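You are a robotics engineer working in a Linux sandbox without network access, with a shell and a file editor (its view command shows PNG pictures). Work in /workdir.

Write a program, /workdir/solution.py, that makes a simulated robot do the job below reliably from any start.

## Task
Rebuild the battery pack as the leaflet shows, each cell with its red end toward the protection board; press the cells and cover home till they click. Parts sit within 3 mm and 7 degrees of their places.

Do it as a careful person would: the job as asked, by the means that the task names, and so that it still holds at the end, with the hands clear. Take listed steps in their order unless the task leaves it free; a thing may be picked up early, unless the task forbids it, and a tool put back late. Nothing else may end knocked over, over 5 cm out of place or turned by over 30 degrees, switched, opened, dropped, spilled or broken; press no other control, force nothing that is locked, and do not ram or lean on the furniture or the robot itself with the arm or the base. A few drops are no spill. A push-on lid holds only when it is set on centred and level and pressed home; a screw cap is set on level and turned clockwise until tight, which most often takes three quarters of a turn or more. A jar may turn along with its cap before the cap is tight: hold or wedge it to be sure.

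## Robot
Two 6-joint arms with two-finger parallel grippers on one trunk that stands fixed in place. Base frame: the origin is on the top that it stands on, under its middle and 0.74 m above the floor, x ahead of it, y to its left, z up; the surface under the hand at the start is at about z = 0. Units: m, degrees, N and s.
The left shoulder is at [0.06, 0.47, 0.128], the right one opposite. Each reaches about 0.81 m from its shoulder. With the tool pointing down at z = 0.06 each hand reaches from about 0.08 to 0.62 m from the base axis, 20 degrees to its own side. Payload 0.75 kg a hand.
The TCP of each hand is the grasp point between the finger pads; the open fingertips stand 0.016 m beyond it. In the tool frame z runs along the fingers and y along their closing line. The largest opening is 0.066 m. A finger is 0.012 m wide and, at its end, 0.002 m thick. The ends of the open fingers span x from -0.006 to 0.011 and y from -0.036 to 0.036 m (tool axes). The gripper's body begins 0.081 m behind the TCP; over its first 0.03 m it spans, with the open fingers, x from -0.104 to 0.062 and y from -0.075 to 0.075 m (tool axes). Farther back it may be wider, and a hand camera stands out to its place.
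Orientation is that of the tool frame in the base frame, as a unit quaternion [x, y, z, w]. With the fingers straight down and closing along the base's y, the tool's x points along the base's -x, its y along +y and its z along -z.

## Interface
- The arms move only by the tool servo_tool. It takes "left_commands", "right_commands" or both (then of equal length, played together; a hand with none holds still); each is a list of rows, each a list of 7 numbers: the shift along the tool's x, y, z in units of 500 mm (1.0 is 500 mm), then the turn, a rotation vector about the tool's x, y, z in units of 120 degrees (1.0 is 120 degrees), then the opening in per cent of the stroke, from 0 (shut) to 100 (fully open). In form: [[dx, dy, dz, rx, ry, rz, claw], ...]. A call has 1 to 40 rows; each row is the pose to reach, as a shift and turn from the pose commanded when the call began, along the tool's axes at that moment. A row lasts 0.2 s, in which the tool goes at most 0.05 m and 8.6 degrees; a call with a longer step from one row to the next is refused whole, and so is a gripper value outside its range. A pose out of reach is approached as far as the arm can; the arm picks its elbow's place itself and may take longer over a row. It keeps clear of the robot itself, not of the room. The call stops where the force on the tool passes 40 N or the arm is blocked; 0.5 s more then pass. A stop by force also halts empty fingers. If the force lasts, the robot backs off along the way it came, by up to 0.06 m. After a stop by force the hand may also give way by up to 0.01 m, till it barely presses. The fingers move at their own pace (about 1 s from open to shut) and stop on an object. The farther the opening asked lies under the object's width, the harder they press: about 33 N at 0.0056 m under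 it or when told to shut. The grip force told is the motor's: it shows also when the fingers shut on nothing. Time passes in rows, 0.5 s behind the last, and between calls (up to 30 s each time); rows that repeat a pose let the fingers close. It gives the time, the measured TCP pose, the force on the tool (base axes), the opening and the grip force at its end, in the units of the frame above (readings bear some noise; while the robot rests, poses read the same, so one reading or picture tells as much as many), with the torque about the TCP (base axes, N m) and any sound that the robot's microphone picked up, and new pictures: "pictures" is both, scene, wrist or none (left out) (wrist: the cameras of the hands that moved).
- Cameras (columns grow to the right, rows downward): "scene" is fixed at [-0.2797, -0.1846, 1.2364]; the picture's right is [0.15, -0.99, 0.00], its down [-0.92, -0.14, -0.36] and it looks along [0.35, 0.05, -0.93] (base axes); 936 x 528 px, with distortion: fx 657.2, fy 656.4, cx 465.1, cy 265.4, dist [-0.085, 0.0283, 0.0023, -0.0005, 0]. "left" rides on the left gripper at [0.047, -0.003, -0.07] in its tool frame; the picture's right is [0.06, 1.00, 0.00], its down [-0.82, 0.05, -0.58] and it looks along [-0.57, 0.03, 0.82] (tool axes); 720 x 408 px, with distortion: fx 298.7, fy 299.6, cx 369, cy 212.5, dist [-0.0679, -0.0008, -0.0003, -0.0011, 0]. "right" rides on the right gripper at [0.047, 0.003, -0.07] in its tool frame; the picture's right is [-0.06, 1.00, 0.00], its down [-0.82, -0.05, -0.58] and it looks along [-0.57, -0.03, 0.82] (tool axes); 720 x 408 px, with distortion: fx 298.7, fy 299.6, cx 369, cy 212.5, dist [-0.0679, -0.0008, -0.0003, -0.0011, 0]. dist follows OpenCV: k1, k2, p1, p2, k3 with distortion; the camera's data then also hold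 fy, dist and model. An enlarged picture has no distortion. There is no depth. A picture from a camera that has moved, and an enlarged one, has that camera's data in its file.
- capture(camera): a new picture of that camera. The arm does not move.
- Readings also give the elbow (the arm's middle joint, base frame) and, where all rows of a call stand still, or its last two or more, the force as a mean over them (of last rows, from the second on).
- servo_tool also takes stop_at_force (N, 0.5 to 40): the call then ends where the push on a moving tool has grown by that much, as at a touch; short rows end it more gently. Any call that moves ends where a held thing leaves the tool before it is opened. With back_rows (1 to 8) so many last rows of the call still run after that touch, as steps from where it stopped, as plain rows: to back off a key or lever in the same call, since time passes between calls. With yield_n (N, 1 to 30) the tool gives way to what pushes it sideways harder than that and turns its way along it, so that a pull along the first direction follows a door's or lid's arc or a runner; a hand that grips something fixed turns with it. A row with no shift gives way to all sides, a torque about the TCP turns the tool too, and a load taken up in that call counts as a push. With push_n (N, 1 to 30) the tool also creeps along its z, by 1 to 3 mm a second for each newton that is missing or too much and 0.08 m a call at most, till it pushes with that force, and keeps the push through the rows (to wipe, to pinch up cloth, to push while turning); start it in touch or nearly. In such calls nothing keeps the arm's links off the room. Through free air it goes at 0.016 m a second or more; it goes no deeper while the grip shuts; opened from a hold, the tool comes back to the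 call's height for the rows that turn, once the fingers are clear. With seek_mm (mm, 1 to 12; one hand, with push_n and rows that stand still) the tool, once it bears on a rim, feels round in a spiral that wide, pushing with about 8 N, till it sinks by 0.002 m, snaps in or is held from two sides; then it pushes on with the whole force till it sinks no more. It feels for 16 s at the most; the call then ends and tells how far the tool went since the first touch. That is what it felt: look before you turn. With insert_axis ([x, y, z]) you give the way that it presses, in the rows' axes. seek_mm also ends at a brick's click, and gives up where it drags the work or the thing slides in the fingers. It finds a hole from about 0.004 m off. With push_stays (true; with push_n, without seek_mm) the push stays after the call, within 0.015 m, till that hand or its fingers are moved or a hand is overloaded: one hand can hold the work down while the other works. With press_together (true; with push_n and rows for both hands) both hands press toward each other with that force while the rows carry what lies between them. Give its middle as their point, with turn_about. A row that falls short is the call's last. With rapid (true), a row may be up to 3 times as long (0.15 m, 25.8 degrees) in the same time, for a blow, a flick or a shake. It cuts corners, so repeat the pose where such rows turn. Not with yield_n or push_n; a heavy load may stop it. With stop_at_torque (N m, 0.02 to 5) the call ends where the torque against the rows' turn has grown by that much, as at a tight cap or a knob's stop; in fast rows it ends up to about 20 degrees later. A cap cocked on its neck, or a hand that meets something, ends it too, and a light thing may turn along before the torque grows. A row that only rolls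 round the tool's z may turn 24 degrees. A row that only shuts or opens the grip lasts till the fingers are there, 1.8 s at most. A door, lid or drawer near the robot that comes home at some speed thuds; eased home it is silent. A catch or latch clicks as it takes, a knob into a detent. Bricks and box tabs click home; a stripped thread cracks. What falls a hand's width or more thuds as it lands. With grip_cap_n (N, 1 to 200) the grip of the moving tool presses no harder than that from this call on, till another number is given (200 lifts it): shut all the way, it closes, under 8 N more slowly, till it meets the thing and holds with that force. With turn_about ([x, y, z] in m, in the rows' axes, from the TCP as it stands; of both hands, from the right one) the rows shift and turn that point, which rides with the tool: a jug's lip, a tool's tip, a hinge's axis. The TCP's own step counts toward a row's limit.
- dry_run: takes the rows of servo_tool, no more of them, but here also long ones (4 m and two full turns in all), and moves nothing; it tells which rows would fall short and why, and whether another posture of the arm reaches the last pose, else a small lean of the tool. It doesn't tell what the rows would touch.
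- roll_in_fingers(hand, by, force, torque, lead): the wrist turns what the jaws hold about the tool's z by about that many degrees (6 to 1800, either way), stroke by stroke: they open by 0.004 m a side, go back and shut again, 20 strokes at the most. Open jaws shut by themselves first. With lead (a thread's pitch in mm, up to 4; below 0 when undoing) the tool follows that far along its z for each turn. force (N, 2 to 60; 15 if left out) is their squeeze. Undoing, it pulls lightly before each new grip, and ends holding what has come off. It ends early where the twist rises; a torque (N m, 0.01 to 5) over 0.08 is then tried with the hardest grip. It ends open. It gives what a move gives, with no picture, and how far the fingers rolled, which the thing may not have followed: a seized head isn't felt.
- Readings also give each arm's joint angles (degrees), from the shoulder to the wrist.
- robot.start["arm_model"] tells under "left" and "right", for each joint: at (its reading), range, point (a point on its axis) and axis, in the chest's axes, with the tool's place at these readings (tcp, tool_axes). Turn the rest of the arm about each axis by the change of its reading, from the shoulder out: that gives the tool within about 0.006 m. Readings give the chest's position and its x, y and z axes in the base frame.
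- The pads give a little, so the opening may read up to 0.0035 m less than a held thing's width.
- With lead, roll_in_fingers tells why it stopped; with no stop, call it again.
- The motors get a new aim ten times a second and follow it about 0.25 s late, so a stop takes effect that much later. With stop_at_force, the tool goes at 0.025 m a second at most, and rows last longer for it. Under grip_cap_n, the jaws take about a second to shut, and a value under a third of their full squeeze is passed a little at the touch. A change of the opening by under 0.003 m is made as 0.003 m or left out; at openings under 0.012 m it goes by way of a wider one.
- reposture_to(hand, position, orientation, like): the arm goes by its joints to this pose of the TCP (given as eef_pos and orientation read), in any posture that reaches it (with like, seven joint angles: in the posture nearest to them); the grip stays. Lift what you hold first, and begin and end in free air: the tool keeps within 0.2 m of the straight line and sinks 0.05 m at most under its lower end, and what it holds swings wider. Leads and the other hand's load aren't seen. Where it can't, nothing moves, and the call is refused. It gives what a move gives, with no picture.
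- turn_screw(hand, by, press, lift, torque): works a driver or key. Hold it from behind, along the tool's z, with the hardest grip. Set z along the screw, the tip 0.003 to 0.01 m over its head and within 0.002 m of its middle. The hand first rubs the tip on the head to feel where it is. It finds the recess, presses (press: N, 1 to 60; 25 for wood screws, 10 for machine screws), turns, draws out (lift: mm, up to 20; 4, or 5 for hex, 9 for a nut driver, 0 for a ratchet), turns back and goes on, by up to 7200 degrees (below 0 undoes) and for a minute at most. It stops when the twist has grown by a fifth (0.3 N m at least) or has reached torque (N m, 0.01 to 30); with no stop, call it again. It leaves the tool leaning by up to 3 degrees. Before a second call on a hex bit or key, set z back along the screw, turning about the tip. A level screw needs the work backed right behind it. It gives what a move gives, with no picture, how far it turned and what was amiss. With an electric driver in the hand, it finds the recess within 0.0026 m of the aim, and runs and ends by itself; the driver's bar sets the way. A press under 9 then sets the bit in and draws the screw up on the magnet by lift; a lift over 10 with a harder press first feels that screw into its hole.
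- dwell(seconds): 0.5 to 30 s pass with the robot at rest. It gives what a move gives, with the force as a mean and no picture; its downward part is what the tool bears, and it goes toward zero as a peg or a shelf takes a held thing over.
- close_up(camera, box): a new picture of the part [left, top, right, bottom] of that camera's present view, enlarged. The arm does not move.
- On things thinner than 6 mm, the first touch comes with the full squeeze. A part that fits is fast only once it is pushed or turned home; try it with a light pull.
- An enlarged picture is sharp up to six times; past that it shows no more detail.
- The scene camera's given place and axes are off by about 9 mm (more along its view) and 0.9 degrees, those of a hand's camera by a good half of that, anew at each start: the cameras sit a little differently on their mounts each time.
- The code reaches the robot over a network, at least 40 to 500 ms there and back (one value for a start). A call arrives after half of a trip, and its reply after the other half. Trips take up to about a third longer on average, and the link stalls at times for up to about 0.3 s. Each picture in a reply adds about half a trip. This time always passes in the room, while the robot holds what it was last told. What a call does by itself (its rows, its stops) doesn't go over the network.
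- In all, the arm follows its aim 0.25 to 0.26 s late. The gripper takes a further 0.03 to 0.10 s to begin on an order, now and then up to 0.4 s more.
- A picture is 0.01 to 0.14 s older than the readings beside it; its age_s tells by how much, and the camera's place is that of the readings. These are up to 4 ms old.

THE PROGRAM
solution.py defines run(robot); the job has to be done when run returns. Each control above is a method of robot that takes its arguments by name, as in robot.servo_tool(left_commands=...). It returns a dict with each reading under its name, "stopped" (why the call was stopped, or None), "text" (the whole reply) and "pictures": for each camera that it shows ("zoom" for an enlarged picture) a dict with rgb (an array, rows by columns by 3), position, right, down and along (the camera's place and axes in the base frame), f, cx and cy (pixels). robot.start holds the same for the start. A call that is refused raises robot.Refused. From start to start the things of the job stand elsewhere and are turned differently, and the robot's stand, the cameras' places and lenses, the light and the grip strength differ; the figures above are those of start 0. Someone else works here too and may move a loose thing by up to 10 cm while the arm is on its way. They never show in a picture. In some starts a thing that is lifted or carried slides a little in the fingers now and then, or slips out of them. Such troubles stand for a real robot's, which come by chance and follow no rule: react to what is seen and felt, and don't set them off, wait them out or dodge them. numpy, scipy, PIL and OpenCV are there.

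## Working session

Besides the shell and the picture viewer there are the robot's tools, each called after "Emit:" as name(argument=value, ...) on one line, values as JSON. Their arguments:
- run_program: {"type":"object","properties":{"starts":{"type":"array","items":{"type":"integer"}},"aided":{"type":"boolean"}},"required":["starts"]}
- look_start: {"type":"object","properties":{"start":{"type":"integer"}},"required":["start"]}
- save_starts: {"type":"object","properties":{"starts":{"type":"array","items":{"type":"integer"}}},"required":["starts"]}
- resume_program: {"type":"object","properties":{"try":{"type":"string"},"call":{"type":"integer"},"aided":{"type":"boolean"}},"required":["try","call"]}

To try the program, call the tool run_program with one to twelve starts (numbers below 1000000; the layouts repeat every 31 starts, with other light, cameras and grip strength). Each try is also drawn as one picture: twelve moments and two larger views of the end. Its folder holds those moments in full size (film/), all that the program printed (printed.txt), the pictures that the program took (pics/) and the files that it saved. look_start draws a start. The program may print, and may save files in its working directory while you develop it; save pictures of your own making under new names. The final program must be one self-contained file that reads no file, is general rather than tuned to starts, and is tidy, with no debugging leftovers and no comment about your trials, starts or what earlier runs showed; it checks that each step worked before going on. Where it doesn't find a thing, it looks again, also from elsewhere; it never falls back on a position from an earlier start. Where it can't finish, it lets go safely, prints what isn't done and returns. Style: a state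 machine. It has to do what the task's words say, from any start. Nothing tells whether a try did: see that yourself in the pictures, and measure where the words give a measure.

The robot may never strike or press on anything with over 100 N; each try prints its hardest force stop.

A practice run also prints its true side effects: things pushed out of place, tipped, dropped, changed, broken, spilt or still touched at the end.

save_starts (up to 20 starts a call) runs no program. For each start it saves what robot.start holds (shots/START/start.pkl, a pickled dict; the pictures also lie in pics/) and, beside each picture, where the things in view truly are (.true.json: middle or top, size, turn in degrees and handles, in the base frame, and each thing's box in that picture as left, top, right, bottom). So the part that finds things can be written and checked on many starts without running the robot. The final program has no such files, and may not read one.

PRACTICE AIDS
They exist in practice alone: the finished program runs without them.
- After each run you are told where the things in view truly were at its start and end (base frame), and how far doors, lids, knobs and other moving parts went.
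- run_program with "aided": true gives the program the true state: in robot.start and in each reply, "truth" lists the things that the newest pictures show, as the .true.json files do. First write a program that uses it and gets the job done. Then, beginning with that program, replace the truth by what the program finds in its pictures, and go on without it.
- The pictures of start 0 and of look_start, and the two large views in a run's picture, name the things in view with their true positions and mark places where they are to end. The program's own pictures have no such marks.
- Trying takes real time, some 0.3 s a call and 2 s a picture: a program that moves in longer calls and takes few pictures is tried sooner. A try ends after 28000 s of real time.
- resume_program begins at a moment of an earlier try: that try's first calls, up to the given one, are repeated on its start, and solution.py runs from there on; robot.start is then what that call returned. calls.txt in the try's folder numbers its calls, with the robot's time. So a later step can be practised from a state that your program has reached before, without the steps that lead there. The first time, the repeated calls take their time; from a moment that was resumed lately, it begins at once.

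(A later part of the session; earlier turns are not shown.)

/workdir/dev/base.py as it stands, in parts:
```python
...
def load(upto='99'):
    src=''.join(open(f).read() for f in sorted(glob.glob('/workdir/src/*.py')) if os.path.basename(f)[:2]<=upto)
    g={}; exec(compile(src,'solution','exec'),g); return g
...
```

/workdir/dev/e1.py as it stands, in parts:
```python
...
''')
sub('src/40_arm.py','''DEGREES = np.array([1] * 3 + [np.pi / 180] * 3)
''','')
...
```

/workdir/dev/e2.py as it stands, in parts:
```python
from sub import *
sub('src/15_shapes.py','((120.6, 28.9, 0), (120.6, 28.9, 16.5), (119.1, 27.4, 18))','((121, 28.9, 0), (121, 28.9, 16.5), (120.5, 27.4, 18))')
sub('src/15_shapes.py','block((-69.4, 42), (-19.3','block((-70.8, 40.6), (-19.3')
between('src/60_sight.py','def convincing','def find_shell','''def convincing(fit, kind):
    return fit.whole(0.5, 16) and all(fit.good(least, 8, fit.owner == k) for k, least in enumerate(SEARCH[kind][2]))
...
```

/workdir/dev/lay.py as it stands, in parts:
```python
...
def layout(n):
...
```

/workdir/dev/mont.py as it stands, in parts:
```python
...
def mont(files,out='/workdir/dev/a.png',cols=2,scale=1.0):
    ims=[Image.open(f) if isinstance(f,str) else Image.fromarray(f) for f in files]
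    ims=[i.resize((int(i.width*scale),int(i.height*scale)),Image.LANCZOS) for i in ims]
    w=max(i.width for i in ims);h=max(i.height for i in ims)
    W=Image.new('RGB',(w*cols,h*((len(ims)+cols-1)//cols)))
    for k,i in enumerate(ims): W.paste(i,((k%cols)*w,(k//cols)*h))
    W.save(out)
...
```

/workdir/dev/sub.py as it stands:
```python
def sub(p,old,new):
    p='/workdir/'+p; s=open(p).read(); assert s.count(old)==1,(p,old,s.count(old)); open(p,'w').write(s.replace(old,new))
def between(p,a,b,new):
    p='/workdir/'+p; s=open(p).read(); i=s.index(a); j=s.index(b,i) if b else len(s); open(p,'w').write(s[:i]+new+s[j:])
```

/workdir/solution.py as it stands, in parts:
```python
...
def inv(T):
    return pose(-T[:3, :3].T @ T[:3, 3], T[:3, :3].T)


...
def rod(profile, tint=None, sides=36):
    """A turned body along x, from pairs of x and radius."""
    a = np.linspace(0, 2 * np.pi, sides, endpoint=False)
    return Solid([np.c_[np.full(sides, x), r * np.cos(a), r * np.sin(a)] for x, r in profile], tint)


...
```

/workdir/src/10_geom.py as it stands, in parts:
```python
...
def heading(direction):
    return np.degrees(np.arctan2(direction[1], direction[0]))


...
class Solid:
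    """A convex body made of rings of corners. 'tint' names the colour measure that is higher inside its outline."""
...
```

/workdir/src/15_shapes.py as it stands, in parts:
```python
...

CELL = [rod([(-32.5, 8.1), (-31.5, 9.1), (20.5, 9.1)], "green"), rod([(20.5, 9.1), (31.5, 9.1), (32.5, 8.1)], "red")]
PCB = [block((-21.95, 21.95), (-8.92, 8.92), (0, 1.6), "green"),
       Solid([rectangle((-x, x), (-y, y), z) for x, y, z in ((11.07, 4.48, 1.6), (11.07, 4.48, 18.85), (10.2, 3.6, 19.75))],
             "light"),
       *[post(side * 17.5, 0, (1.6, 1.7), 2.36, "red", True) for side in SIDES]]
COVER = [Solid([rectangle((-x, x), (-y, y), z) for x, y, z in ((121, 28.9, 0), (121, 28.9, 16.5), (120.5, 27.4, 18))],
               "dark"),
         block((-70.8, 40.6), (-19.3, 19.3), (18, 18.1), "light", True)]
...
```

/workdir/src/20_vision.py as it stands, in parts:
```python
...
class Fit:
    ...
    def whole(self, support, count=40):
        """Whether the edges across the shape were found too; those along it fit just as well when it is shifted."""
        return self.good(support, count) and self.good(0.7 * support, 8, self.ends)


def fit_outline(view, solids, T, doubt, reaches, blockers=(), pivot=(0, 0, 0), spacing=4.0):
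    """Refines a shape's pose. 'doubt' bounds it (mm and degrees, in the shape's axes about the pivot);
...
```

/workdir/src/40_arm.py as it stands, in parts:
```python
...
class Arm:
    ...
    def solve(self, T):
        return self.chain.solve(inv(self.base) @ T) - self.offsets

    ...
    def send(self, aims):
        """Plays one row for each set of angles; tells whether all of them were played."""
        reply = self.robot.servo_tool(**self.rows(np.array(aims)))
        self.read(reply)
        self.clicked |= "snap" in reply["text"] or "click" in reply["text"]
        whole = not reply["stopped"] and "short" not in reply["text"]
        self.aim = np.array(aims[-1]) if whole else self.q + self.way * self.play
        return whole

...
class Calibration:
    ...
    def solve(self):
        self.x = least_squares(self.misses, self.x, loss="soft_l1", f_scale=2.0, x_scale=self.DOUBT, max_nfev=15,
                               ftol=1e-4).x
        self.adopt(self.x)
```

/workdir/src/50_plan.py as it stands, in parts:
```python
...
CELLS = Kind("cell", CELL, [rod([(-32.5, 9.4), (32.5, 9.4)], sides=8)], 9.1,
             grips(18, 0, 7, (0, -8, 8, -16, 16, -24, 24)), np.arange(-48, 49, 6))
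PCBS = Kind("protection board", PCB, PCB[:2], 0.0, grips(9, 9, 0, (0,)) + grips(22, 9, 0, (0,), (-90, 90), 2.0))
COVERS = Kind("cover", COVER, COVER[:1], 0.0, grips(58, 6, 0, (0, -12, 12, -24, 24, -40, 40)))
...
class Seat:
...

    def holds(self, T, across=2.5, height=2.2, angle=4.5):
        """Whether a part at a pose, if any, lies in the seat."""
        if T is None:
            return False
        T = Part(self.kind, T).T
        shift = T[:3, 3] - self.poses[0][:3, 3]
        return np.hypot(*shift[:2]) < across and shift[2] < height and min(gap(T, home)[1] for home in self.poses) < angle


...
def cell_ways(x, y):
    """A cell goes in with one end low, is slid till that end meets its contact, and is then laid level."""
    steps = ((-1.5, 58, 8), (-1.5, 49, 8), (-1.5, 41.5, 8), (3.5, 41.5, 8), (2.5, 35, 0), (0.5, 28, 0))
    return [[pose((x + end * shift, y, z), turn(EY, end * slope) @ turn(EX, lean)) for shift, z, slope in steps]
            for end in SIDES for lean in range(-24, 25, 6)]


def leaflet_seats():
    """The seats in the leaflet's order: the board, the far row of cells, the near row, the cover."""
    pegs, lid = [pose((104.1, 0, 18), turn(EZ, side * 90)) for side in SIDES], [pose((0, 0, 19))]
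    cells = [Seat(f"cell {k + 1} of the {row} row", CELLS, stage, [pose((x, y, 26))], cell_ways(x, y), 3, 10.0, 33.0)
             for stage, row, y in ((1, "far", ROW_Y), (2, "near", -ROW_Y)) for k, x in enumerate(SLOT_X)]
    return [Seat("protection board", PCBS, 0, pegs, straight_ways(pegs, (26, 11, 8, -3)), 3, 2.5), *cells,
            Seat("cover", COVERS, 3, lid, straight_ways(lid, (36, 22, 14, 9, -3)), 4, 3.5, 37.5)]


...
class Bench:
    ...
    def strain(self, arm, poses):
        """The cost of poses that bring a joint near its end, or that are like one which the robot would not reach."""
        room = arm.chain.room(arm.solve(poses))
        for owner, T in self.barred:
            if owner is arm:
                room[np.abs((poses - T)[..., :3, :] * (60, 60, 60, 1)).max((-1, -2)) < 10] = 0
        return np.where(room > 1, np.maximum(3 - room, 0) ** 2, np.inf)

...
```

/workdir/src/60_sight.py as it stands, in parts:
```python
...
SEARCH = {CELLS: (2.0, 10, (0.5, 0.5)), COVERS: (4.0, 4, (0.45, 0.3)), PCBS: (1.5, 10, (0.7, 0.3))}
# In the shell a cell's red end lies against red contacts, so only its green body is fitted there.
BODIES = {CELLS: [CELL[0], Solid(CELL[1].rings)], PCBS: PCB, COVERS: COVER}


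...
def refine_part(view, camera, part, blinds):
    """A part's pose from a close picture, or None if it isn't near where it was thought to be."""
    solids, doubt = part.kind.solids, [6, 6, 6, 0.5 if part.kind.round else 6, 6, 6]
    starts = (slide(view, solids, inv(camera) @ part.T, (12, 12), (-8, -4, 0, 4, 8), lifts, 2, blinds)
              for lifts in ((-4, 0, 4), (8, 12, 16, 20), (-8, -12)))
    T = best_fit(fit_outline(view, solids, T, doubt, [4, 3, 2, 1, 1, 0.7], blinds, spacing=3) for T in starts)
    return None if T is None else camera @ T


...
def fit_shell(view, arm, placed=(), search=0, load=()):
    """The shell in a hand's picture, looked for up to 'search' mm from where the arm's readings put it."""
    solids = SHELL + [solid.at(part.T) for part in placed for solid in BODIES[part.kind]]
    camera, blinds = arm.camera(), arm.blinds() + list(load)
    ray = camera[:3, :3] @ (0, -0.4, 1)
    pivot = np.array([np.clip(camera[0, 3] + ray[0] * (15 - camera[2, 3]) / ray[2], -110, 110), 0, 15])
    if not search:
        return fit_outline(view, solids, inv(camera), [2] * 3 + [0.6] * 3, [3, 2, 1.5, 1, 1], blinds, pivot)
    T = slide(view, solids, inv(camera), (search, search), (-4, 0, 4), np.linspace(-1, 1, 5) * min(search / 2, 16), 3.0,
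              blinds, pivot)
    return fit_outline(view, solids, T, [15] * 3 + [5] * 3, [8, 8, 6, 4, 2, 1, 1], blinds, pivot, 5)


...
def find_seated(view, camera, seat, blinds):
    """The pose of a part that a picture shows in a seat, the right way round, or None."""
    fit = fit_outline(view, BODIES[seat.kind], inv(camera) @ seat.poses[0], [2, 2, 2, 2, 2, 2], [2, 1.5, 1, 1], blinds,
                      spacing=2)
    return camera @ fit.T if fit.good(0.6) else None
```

```bash
cd /workdir; grep -n "" runs/015_start0/log.txt | sed -n '/> choose/,$p' | tail -150 | cut -c1-170
```

```text
410:      glide True (-52.7 -81.6 12.0|t12) [-0.5  1.7  3.1] [ 0.4 -0.1  1.6]
411:      settle True [-0.4  1.  -0.6] 0.38
412:      grip True 0 17.00 (-52.6 -83.5 8.5|t12)
413:      glide True (-50.2 -84.9 47.0|t12) [ 2.3 -1.4 -6.4] [ 0.3 -0.3 -3.9]
414:   width 17.00 held (3.4 -0.0 12.6|y179.7 p0.0 r-0.0)
415:> carry call 342
416:   pic 46 right f359
417:   refine_held (1.8 0.1 11.9|y-179.8 p6.4 r0.0) 0.84/120
418:   fit_shell [-0.   0.3 -0.   0.4  0.  -0.1] 0.89/396
419:> lay call 346
420:      glide True (-14.9 -15.0 45.9|t2) [ 1.  -0.   1.1] [-2.4 -7.  -0.9]
421:      settle True [0.6 0.1 0.3] 0.41
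422:      glide True (-18.2 -13.7 38.5|t2) [-2.3  1.3  1.1] [0.7 1.  2.1]
423:      settle False [-2.2  0.4  2. ] 0.81
424:      glide True (-10.6 -15.4 26.5|t7) [ 2.7 -0.5  2.8] [ -3.7 -10.2   3.9]
425:      grip True 25.00 24.80 (-12.1 -15.3 24.1|t7)
426:      glide True (-11.6 -16.2 50.8|t7) [ 0.5 -0.9 -3.2] [ 1.1 -0.2 -2.6]
427:> press call 356
428:      settle True [-0.2  0.2  1.4] 0.28
429:      glide True (-13.5 -15.1 40.3|t1) [-0.5 -0.1  2.9] [0.4 1.3 6. ]
430:      bear [-0.   0.7  0.4 -0.1 -0.   0. ] 9 (-13.5 -15.1 40.3|t1) [0.4 1.3 6. ]
431:      bear [-0.   1.1  0.7 -0.1 -0.   0. ] 15 (-13.1 -15.3 36.7|t1) [0.7 1.5 6.9]
432:   ! call 362 right None ['heard: snap'] [ 1.8 -0.1 15.2]
433:      bear [-0.   1.6  1.  -0.1 -0.   0. ] 21 (-12.9 -14.8 33.5|t1) [ 1.8 -0.1 15.2]
434:      glide True (-9.9 -16.2 54.6|t1) [ 2.2 -0.7  0.7] [ 0.4  0.3 -3.4]
435:> choose call 365
436:   plan cell 1 of the near row right 7.11 (135.5 -206.6 9.1|y161.0 p0.0 r0.0) (135.1 -208.0 6.5|t30) try 1
437:> approach call 365
438:   pic 47 right f512
439:   refine_part (136.8 -206.0 11.1|y161.2 p-0.6 r0.0) 0.87/241
440:   plan right 5.18 (136.1 -208.4 6.7|t30)
441:> grasp call 369
442:      glide True (140.0 -198.9 21.8|t30) [ 0.9 -0.1 -2.2] [1.7 0.3 2.4]
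443:      settle True [ 0.2 -0.3 -0. ] 0.49
444:      glide True (137.3 -206.1 7.3|t30) [1.2 2.2 0.6] [ 3.7 -4.1 12. ]
445:   ! call 374 right None [] [  5.7 -13.6  17.1]
446:   ! call 375 right None [] [  8.6 -15.3  19.6]
447:      settle False [1.3 2.2 0.5] 0.61
448:      grip True 0 17.00 (134.6 -210.4 5.4|t30)
449:      glide True (136.5 -213.0 47.9|t30) [ 1.9 -2.7 -2.6] [ 0.7 -0.2 -4.7]
450:   width 17.00 held (3.8 -0.0 8.7|y-179.6 p-0.5 r0.0)
451:> carry call 377
452:   pic 48 right f350
453:   refine_held (2.4 0.2 12.4|y-178.7 p-2.9 r-0.0) 0.81/122
454:   fit_shell [-0.   0.3  0.7 -0.5  0.1  0.2] 0.83/434
455:> lay call 381
456:      glide True (54.8 -14.9 46.0|t5) [-2.5 -0.3 -0.1] [ 2.9  6.9 -2.1]
457:      settle True [ 0.1 -0.3 -1. ] 0.13
458:      glide True (56.6 -14.2 41.7|t5) [-0.7  0.6  3. ] [-0.2  0.3  1.9]
459:      settle True [ 0.3 -0.1  0.6] 0.68
460:      glide True (54.9 -14.5 27.2|t3) [0.2 0.3 1.9] [-1.4 -0.5  6.8]
461:      grip True 25.00 24.80 (54.9 -14.7 27.1|t3)
462:      glide True (55.8 -14.4 55.5|t3) [ 0.8  0.3 -1.6] [-0.7  0.3 -3.6]
463:> press call 391
464:      settle True [-0.5  0.4  1.3] 0.39
465:      glide True (54.8 -13.5 39.1|t0) [-1.3  1.   0.8] [-0.8 -0.5  1.8]
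466:      bear [-0.   0.6  0.4 -0.2 -0.   0. ] 9 (54.8 -13.5 39.1|t0) [-0.8 -0.5  1.8]
467:      bear [-0.   1.   0.6 -0.3 -0.1  0. ] 15 (54.7 -14.8 37.2|t0) [-0.4  1.4  6.4]
468:   ! call 396 right None ['heard: snap'] [-0.3  1.2  8.5]
469:      bear [-0.   1.3  0.9 -0.3 -0.1  0. ] 21 (54.7 -15.0 33.7|t0) [-0.3  1.2  8.5]
470:   ! call 398 right stopped in row 3 (right hand): the held thing left the tool; the commanded pose is now the measured one ['stopped in row 3 (right hand): the held 
471:      glide True (56.2 -14.9 57.0|t0) [0.5 0.4 2.2] [ 0.   0.5 -3.7]
472:> choose call 399
473:   plan cell 3 of the near row left 9.25 (-124.9 -159.8 7.6|y-169.6 p-0.7 r0.0) (-116.9 -159.3 5.9|t30) try 1
474:> approach call 399
475:   pic 49 left f507
476:   refine_part (-124.3 -159.8 10.9|y-169.1 p-1.2 r0.0) 0.91/239
477:   plan left 5.71 (-123.8 -162.3 6.6|t30)
478:> grasp call 405
479:      glide True (-124.4 -153.3 26.2|t30) [ 1.6 -0.8  2.3] [ 0.7 -6.4 -2.2]
480:      settle True [-0.3  0.2  1.2] 0.29
481:      glide True (-124.6 -159.5 8.1|t30) [-0.9  2.7  1.6] [3.  1.7 8.8]
482:      settle False [-0.7  2.8  1.5] 0.34
483:      grip True 0 17.00 (-122.4 -163.2 6.3|t30)
484:      glide True (-125.0 -168.0 46.2|t30) [-2.6 -4.8 -5.2] [ 0.2  1.  -4.4]
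485:   width 17.00 held (1.8 0.0 10.2|y179.7 p0.3 r-0.0)
486:> carry call 412
487:   pic 50 left f363
488:   refine_held (2.6 0.2 11.6|y-179.9 p0.6 r0.0) 0.72/127
489:   fit_shell [ 0.4  0.2  0.1 -0.2 -0.4 -0.1] 0.86/401
490:> lay call 416
491:      glide True (-82.6 -14.5 47.2|t7) [1.6 0.4 2.2] [-0.3 -1.9  2.6]
492:      settle False [ 0.4  0.8 -0.4] 0.20
493:      glide True (-83.4 -14.2 38.9|t7) [0.8 0.7 1.5] [ 1.  -1.4  2.2]
494:      settle False [0.8 0.3 0.3] 0.14
495:      glide True (-82.0 -15.0 24.7|t1) [-0.5  0.   0.9] [ 0.2 -0.2  7.3]
496:      grip True 25.00 24.80 (-80.5 -15.2 24.1|t1)
497:      glide True (-82.2 -15.1 52.7|t1) [-1.7  0.  -1.4] [ 0.7 -0.2 -2.9]
498:> press call 428
499:      settle True [ 0.2 -0.4 -1. ] 0.42
500:      glide True (-80.4 -14.9 39.1|t1) [ 1.4 -0.1  1.3] [-0.5  0.1  2.2]
501:      bear [-0.   0.7  0.4 -0.1  0.1  0. ] 9 (-80.4 -14.9 39.1|t1) [-0.5  0.1  2.2]
502:   ! call 435 left None ['heard: snap'] [-0.3  2.7  4.7]
503:      bear [-0.   1.2  0.7 -0.1  0.2  0. ] 15 (-82.3 -15.2 35.2|t1) [-0.3  2.7  4.7]
504:      glide True (-82.3 -14.5 58.5|t1) [1.  0.6 3.9] [ 0.  -0.9 -4.4]
505:> choose call 438
506:   plan cover right 0.00 (20.2 88.9 4.7|y0.4 p0.0 r-0.1) (20.2 88.9 10.7|t0) try 1
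507:> inspect call 438
508:   pic 51 right f228
509:   fit_shell [-0.1  0.3  0.5  0.1  0.3 -0. ] 0.91/749
510:   find_seated False protection board (103.7 0.2 17.9|y-89.9 p-0.0 r0.1) 0.24/113
511:   pic 52 right f228
512:   fit_shell [-0.3  0.3  0.2 -0.3 -0.1 -0. ] 0.93/630
513:   find_seated True protection board (104.4 0.1 17.4|y-89.6 p-0.0 r1.0) 0.76/180
514:   find_seated True cell 1 of the far row (56.0 14.9 27.4|y-0.0 p0.0 r0.0) 0.99/99
515:   find_seated False cell 2 of the far row (-13.0 15.0 26.0|y0.0 p0.0 r-0.0) 0.00/0
516:   pic 53 right f228
517:   fit_shell [-0.2 -0.1 -0.2  0.1  0.1 -0.1] 0.88/761
518:   find_seated True cell 2 of the far row (-13.0 15.0 26.4|y0.7 p0.1 r-0.1) 1.00/126
519:   find_seated True cell 3 of the far row (-82.0 15.0 26.7|y-0.2 p0.2 r0.1) 0.96/45
520:   find_seated True cell 1 of the near row (55.4 -14.7 26.9|y0.5 p-0.2 r0.1) 0.80/98
521:   find_seated True cell 2 of the near row (-13.0 -14.9 26.6|y-0.4 p0.1 r0.2) 0.94/126
522:   find_seated True cell 3 of the near row (-82.0 -14.5 27.5|y-0.0 p0.3 r0.1) 0.98/50
523:> approach call 450
524:   pic 54 right f320
525:   refine_part (18.3 89.2 4.5|y0.0 p-0.0 r6.6) 0.78/648
526:   plan right 0.78 (18.3 88.5 10.4|t7)
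527:> grasp call 453
528:      glide True (17.2 88.5 30.5|t7) [-1.1  2.3  0.2] [ 4.3  7.1 -0.7]
529:      settle True [ 0.1 -0.9 -0.5] 0.26
530:      glide True (16.7 87.8 13.9|t7) [-1.6 -0.7  3.5] [-0.9  0.1  2.2]
531:      settle True [ 0.2  0.4 -0.2] 0.20
532:      grip True 0 57.50 (18.5 89.1 10.1|t7)
533:      glide True (21.5 87.5 50.0|t6) [ 3.  -1.6 -5.1] [ 0.   0.4 -3.3]
534:   width 57.50 held (3.2 -0.0 21.6|y180.0 p0.1 r-0.1)
535:> carry call 460
536:   pic 55 right f247
537:   refine_held (1.4 -0.5 22.3|y180.0 p0.8 r1.5) 0.78/831
538:> lay call 463
539:      glide True (-3.4 1.4 51.1|t2) [-1.8  0.9  3.4] [0.  1.3 2.4]
540:      settle False [-0.3  0.1 -1.3] 0.19
541:      glide True (-1.6 0.0 41.4|t2) [ 0.1 -0.6  1.7] [0.5 0.9 1.6]
542:      settle False [ 0.4 -0.6  0.6] 0.12
543:      glide True (-0.7 0.4 33.5|t2) [ 1.  -0.2 -1.3] [-0.5 -1.5  1.2]
544:      settle False [ 1.1 -0.6 -0.2] 0.27
545:      glide True (-2.0 0.2 27.9|t2) [-0.3 -0.4  5.2] [-2.4 -2.3  7.1]
546:      grip True 65.00 64.80 (-1.4 -0.1 28.1|t2)
547:      glide True (-1.3 -0.3 51.6|t2) [ 0.1 -0.2 -6.5] [-0.2  0.  -3.7]
548:> press call 476
549:      settle True [ 0.5 -0.6  0.6] 0.20
550:      glide True (-0.8 0.9 43.8|t1) [-0.9  0.6  1.4] [-0.7  1.3  2.3]
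551:      bear [-0.   0.7  0.4 -0.2  0.  -0. ] 9 (-0.8 0.9 43.8|t1) [-0.7  1.3  2.3]
552:      bear [-0.   1.1  0.7 -0.2 -0.   0. ] 15 (1.4 0.6 39.9|t0) [-0.3  2.2  6.9]
553:   ! call 482 right None ['heard: snap'] [-1.1 -1.  16.7]
554:      bear [-0.   1.5  1.  -0.3 -0.  -0. ] 21 (1.1 0.8 38.5|t0) [-1.1 -1.  16.7]
555:      glide True (1.8 0.5 61.6|t0) [ 0.8 -0.2  2.9] [-0.6  0.6 -4. ]
556:> choose call 485
557:   plan cover right 0.78 (18.3 89.2 4.5|y0.0 p-0.0 r6.6) (18.3 88.5 10.4|t7) try 1
558:> finish call 485
559:cpu {'begin': 0, 'survey': 3, 'calibrate': 7, 'search': 0, 'choose': 11, 'approach': 5, 'grasp': 1, 'carry': 2, 'lay': 1, 'check': 1, 'press': 0, 'inspect': 0, 'finis
```

```bash
cd /workdir/dev; cat > e3.py <<'EOF'
from sub import *
sub('src/15_shapes.py','''CELL = [rod([(-32.5, 8.1), (-31.5, 9.1), (20.5, 9.1)], "green"), rod([(20.5, 9.1), (31.5, 9.1), (32.5, 8.1)], "red")]''',
'''CELL = [rod([(-32.5, 8.25), (-31.5, 9.25), (20.5, 9.25)], "green"), rod([(20.5, 9.25), (31.5, 9.25), (32.5, 8.25)], "red")]''')
sub('src/60_sight.py','''# In the shell a cell's red end lies against red contacts, so only its green body is fitted there.
BODIES = {CELLS: [CELL[0], Solid(CELL[1].rings)], PCBS: PCB, COVERS: COVER}
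''','')
sub('src/60_sight.py','BODIES[part.kind]','part.kind.solids')
between('src/60_sight.py','    fit = fit_outline(view, BODIES[seat.kind]',None,'''    fit = fit_outline(view, seat.kind.solids, inv(camera) @ seat.poses[0], [2] * 6, [2, 1.5, 1, 1], blinds, spacing=2)
    return camera @ fit.T if fit.whole(0.68) else None
''')
sub('src/50_plan.py','across=2.5, height=2.2, angle=4.5','across=2.5, height=2.5, angle=4.5')
sub('src/50_plan.py','''((-1.5, 58, 8), (-1.5, 49, 8), (-1.5, 41.5, 8), (3.5, 41.5, 8), (2.5, 35, 0), (0.5, 28, 0))''',
 '''((-2.5, 57, 10), (-2.5, 47, 10), (-2.5, 37.5, 10), (3, 37.5, 10), (3, 33.5, 3), (2, 30.5, 0), (0.5, 26.5, 0))''')
sub('src/50_plan.py','cell_ways(x, y), 3, 10.0, 33.0)','cell_ways(x, y), 3, 8.0, 33.0)')
sub('src/40_arm.py','''        self.aim = np.array(aims[-1]) if whole else self.q + self.way * self.play
''','''        self.aim, self.way = (np.array(aims[-1]), self.way) if whole else (self.q, np.zeros(6))
''')
sub('src/50_plan.py','''        """The cost of poses that bring a joint near its end, or that are like one which the robot would not reach."""
        room = arm.chain.room(arm.solve(poses))''','''        """The cost of poses that stretch the arm, bring a joint near its end, or are like one that it would not reach."""
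        q = arm.solve(poses)
        room = arm.chain.room(q)''')
sub('src/50_plan.py','''np.maximum(3 - room, 0) ** 2, np.inf)''','''np.maximum(3 - room, 0) ** 2 + np.maximum(3 - q[..., 2] / 20, 0) ** 2, np.inf)''')
EOF
python e3.py; python plan1.py
```

```text
0 13.4s r0/t0 l1/t0 l1/t0 r1/t12 r2/t12 l7/t30(-126,-160 z3.0) r9/t30(135,-207 z3.0) r0/t0
1 12.3s r0/t0 l1/t0 l1/t0 r1/t0 r1/t0 l2/t6 l11/t20(-115,92 z2.9) l1/t8
2 13.9s r0/t0 r1/t0 r1/t0 l1/t0 r1/t0 l1/t0 l1/t0 r0/t0
3 12.0s r0/t0 r1/t0 r1/t0 l1/t0 r1/t6 r1/t8 l2/t12 r0/t0
4 13.9s r0/t0 r1/t0 l1/t0 l1/t0 r1/t0 l1/t8 rinf/t59(-231,58 z7.0) r1/t8
5 13.8s r0/t0 l1/t0 l1/t0 r1/t12 l1/t6 r1/t8 r2/t14 r0/t0
6 13.7s r0/t0 l1/t0 l3/t10 r4/t20 r2/t12 r4/t24 l6/t24(-139,-108 z4.0) r0/t0
7 12.0s r0/t0 r1/t0 l1/t0 r1/t0 l1/t0 l2/t14 r3/t18 r0/t0
8 13.9s r0/t0 r1/t0 l1/t0 l1/t0 r1/t8 l1/t6 l4/t20 r0/t0
9 14.5s r5/t16 r1/t0 l1/t8 l1/t6 r1/t10 l2/t12 r5/t20 r0/t0
10 13.1s r0/t0 r1/t0 l1/t0 r1/t0 r1/t8 r1/t8 l3/t10 r0/t0
11 13.2s r0/t0 r1/t0 l1/t0 l1/t0 l2/t10 l5/t20 r11/t34(131,-214 z2.0) r0/t0
12 13.2s r0/t0 l1/t0 l1/t0 r1/t0 l1/t0 l1/t0 r7/t30(6,-197 z3.0) r0/t0
13 13.0s r0/t0 r1/t0 l1/t0 l1/t0 r1/t8 l1/t0 l3/t18 r0/t0
14 13.5s r0/t0 l1/t0 r1/t0 r1/t0 l1/t0 r1/t10 r2/t12 r0/t0
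15 14.1s r5/t8 l1/t0 l1/t10 l8/t25(-18,-115 z2.7) l2/t12 r3/t18 l7/t30(-90,-134 z3.0) l0/t0
16 14.5s r0/t0 r1/t0 r1/t0 l1/t10 l1/t0 r1/t0 l3/t18 r0/t0
17 15.2s r0/t0 l1/t0 l1/t0 l1/t0 l1/t0 l1/t8 l1/t8 l0/t0
18 14.5s r1/t8 l1/t0 l1/t0 l1/t0 r1/t10 l3/t16 l5/t24 l0/t0
19 13.3s r5/t16 l1/t0 l1/t0 l1/t0 l2/t10 r2/t14 l4/t20 l0/t0
20 14.3s r0/t0 l1/t0 r1/t0 l1/t0 l1/t0 l2/t14 r3/t16 r0/t0
21 13.5s r0/t0 l1/t0 r1/t0 l1/t0 l1/t10 l1/t0 l3/t14 l0/t0
22 14.3s r0/t0 r1/t0 l1/t0 l1/t0 l1/t8 r2/t14 l4/t17 r0/t0
23 14.0s r0/t0 r1/t0 r1/t0 l1/t0 l1/t0 l1/t6 r6/t25 r0/t0
24 12.3s r0/t0 l1/t0 l1/t0 r1/t0 l1/t0 l1/t0 l3/t18 l1/t8
25 12.2s r0/t0 l1/t0 l1/t0 r1/t6 r1/t10 l7/t30(-141,-168 z3.0) r11/t37(89,-215 z2.0) r0/t0
26 13.6s r0/t0 l1/t0 l1/t0 l1/t0 l1/t0 l1/t0 r1/t10 l0/t0
27 12.9s r0/t0 l1/t0 l1/t0 r1/t0 l4/t17 r8/t29(-11,-160 z3.0) r11/t37(39,-190 z2.0) r0/t0
28 11.8s r0/t0 r1/t0 l1/t0 l1/t0 l1/t0 r5/t24 l7/t30(-30,-207 z3.0) r0/t0
29 13.7s r23/t32(182,-134 z-7.6) l1/t0 l1/t0 r4/t20 l1/t6 l2/t14 rinf/t59(5,-187 z7.0) l0/t0
30 13.8s r1/t8 l1/t0 r2/t14 l10/t31(-136,-135 z0.9) l1/t0 r4/t24 r6/t25(43,-112 z3.0) r0/t0
```

```bash
cd /workdir/dev; python - <<'EOF'
from lay import *
f=lambda T:'(%4.0f %4.0f %2.0f|%4.0f)'%(*T[:3,3],heading(T[:3,0]))
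ims=[]
for n in (4,29):
    l=layout(n); print(n,'base',f(l['Bw']),'tray',f(l['tray']),'cov',f(l['cover']),'pcb',f(l['board']),*[f(c) for c in l['cells']])
    im=np.array(Image.open(f'../shots/{n}/pics/000_scene.png').convert('RGB'))
    b=np.array([t['box'] for t in l['raw'] if 'kit' in t['name']][0]); c=((b[:2]+b[2:])/2).astype(int)
    ims.append(cv2.resize(im[max(c[1]-110,0):c[1]+150,c[0]-230:c[0]+230],(720,408),interpolation=cv2.INTER_CUBIC))
    ims.append(np.array(Image.open(f'../shots/{n}/pics/000_left.png').convert('RGB')))
mont(ims)
EOF
```

```text
4 base (  -0 -333  0|  90) tray (-375  105 20|   0) cov (  20   88  5|   0) pcb ( 203 -136  3|  85) (-150  -82 15|   0) (  12 -149 12|-112) (  14  -83 15|   4) ( 150  -82 15| 180) (-180    0 15| 180) (-231   58  9|  90)
29 base ( 100 -183  0|  90) tray (-375  105 20|   0) cov (  20   88  5|   0) pcb ( 182 -134  3| -81) (-150  -82 15|   0) ( -50  -82 15| 180) (   5 -187  9|-153) ( 150  -82 15| 180) (-180    0 15| 180) (-189  109 14|  -1)Traceback (most recent call last):
  File "<stdin>", line 7, in <module>
IndexError: list index out of range
```

View /workdir/dev/a.png

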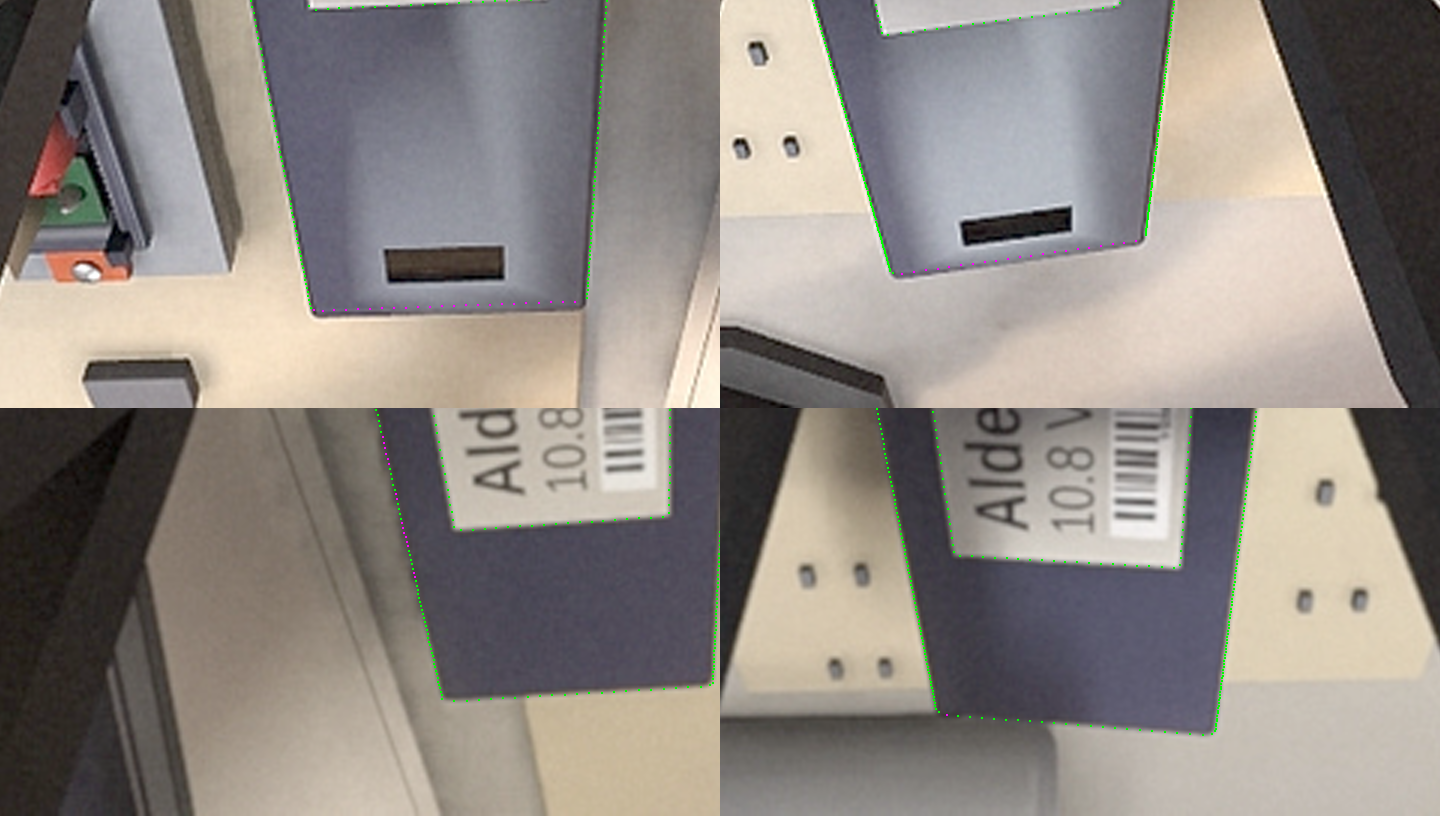

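```bash
cd /workdir/dev; python - <<'EOF'
from lay import *
ims=[]
for n in (4,29):
    l=layout(n)
    im=np.array(Image.open(f'../shots/{n}/pics/000_scene.png').convert('RGB'))
    b=np.array([t['box'] for t in json.load(open(f'../shots/{n}/pics/000_scene.true.json'))['things'] if 'shell' in t['name']][0]); c=((b[:2]+b[2:])/2).astype(int)
    ims.append(cv2.resize(im[max(c[1]-110,0):c[1]+150,max(c[0]-230,0):c[0]+230],(720,408),interpolation=cv2.INTER_CUBIC))
    ims.append(np.array(Image.open(f'../shots/{n}/pics/000_left.png').convert('RGB')))
mont(ims)
EOF
```

```text
(no output)
```

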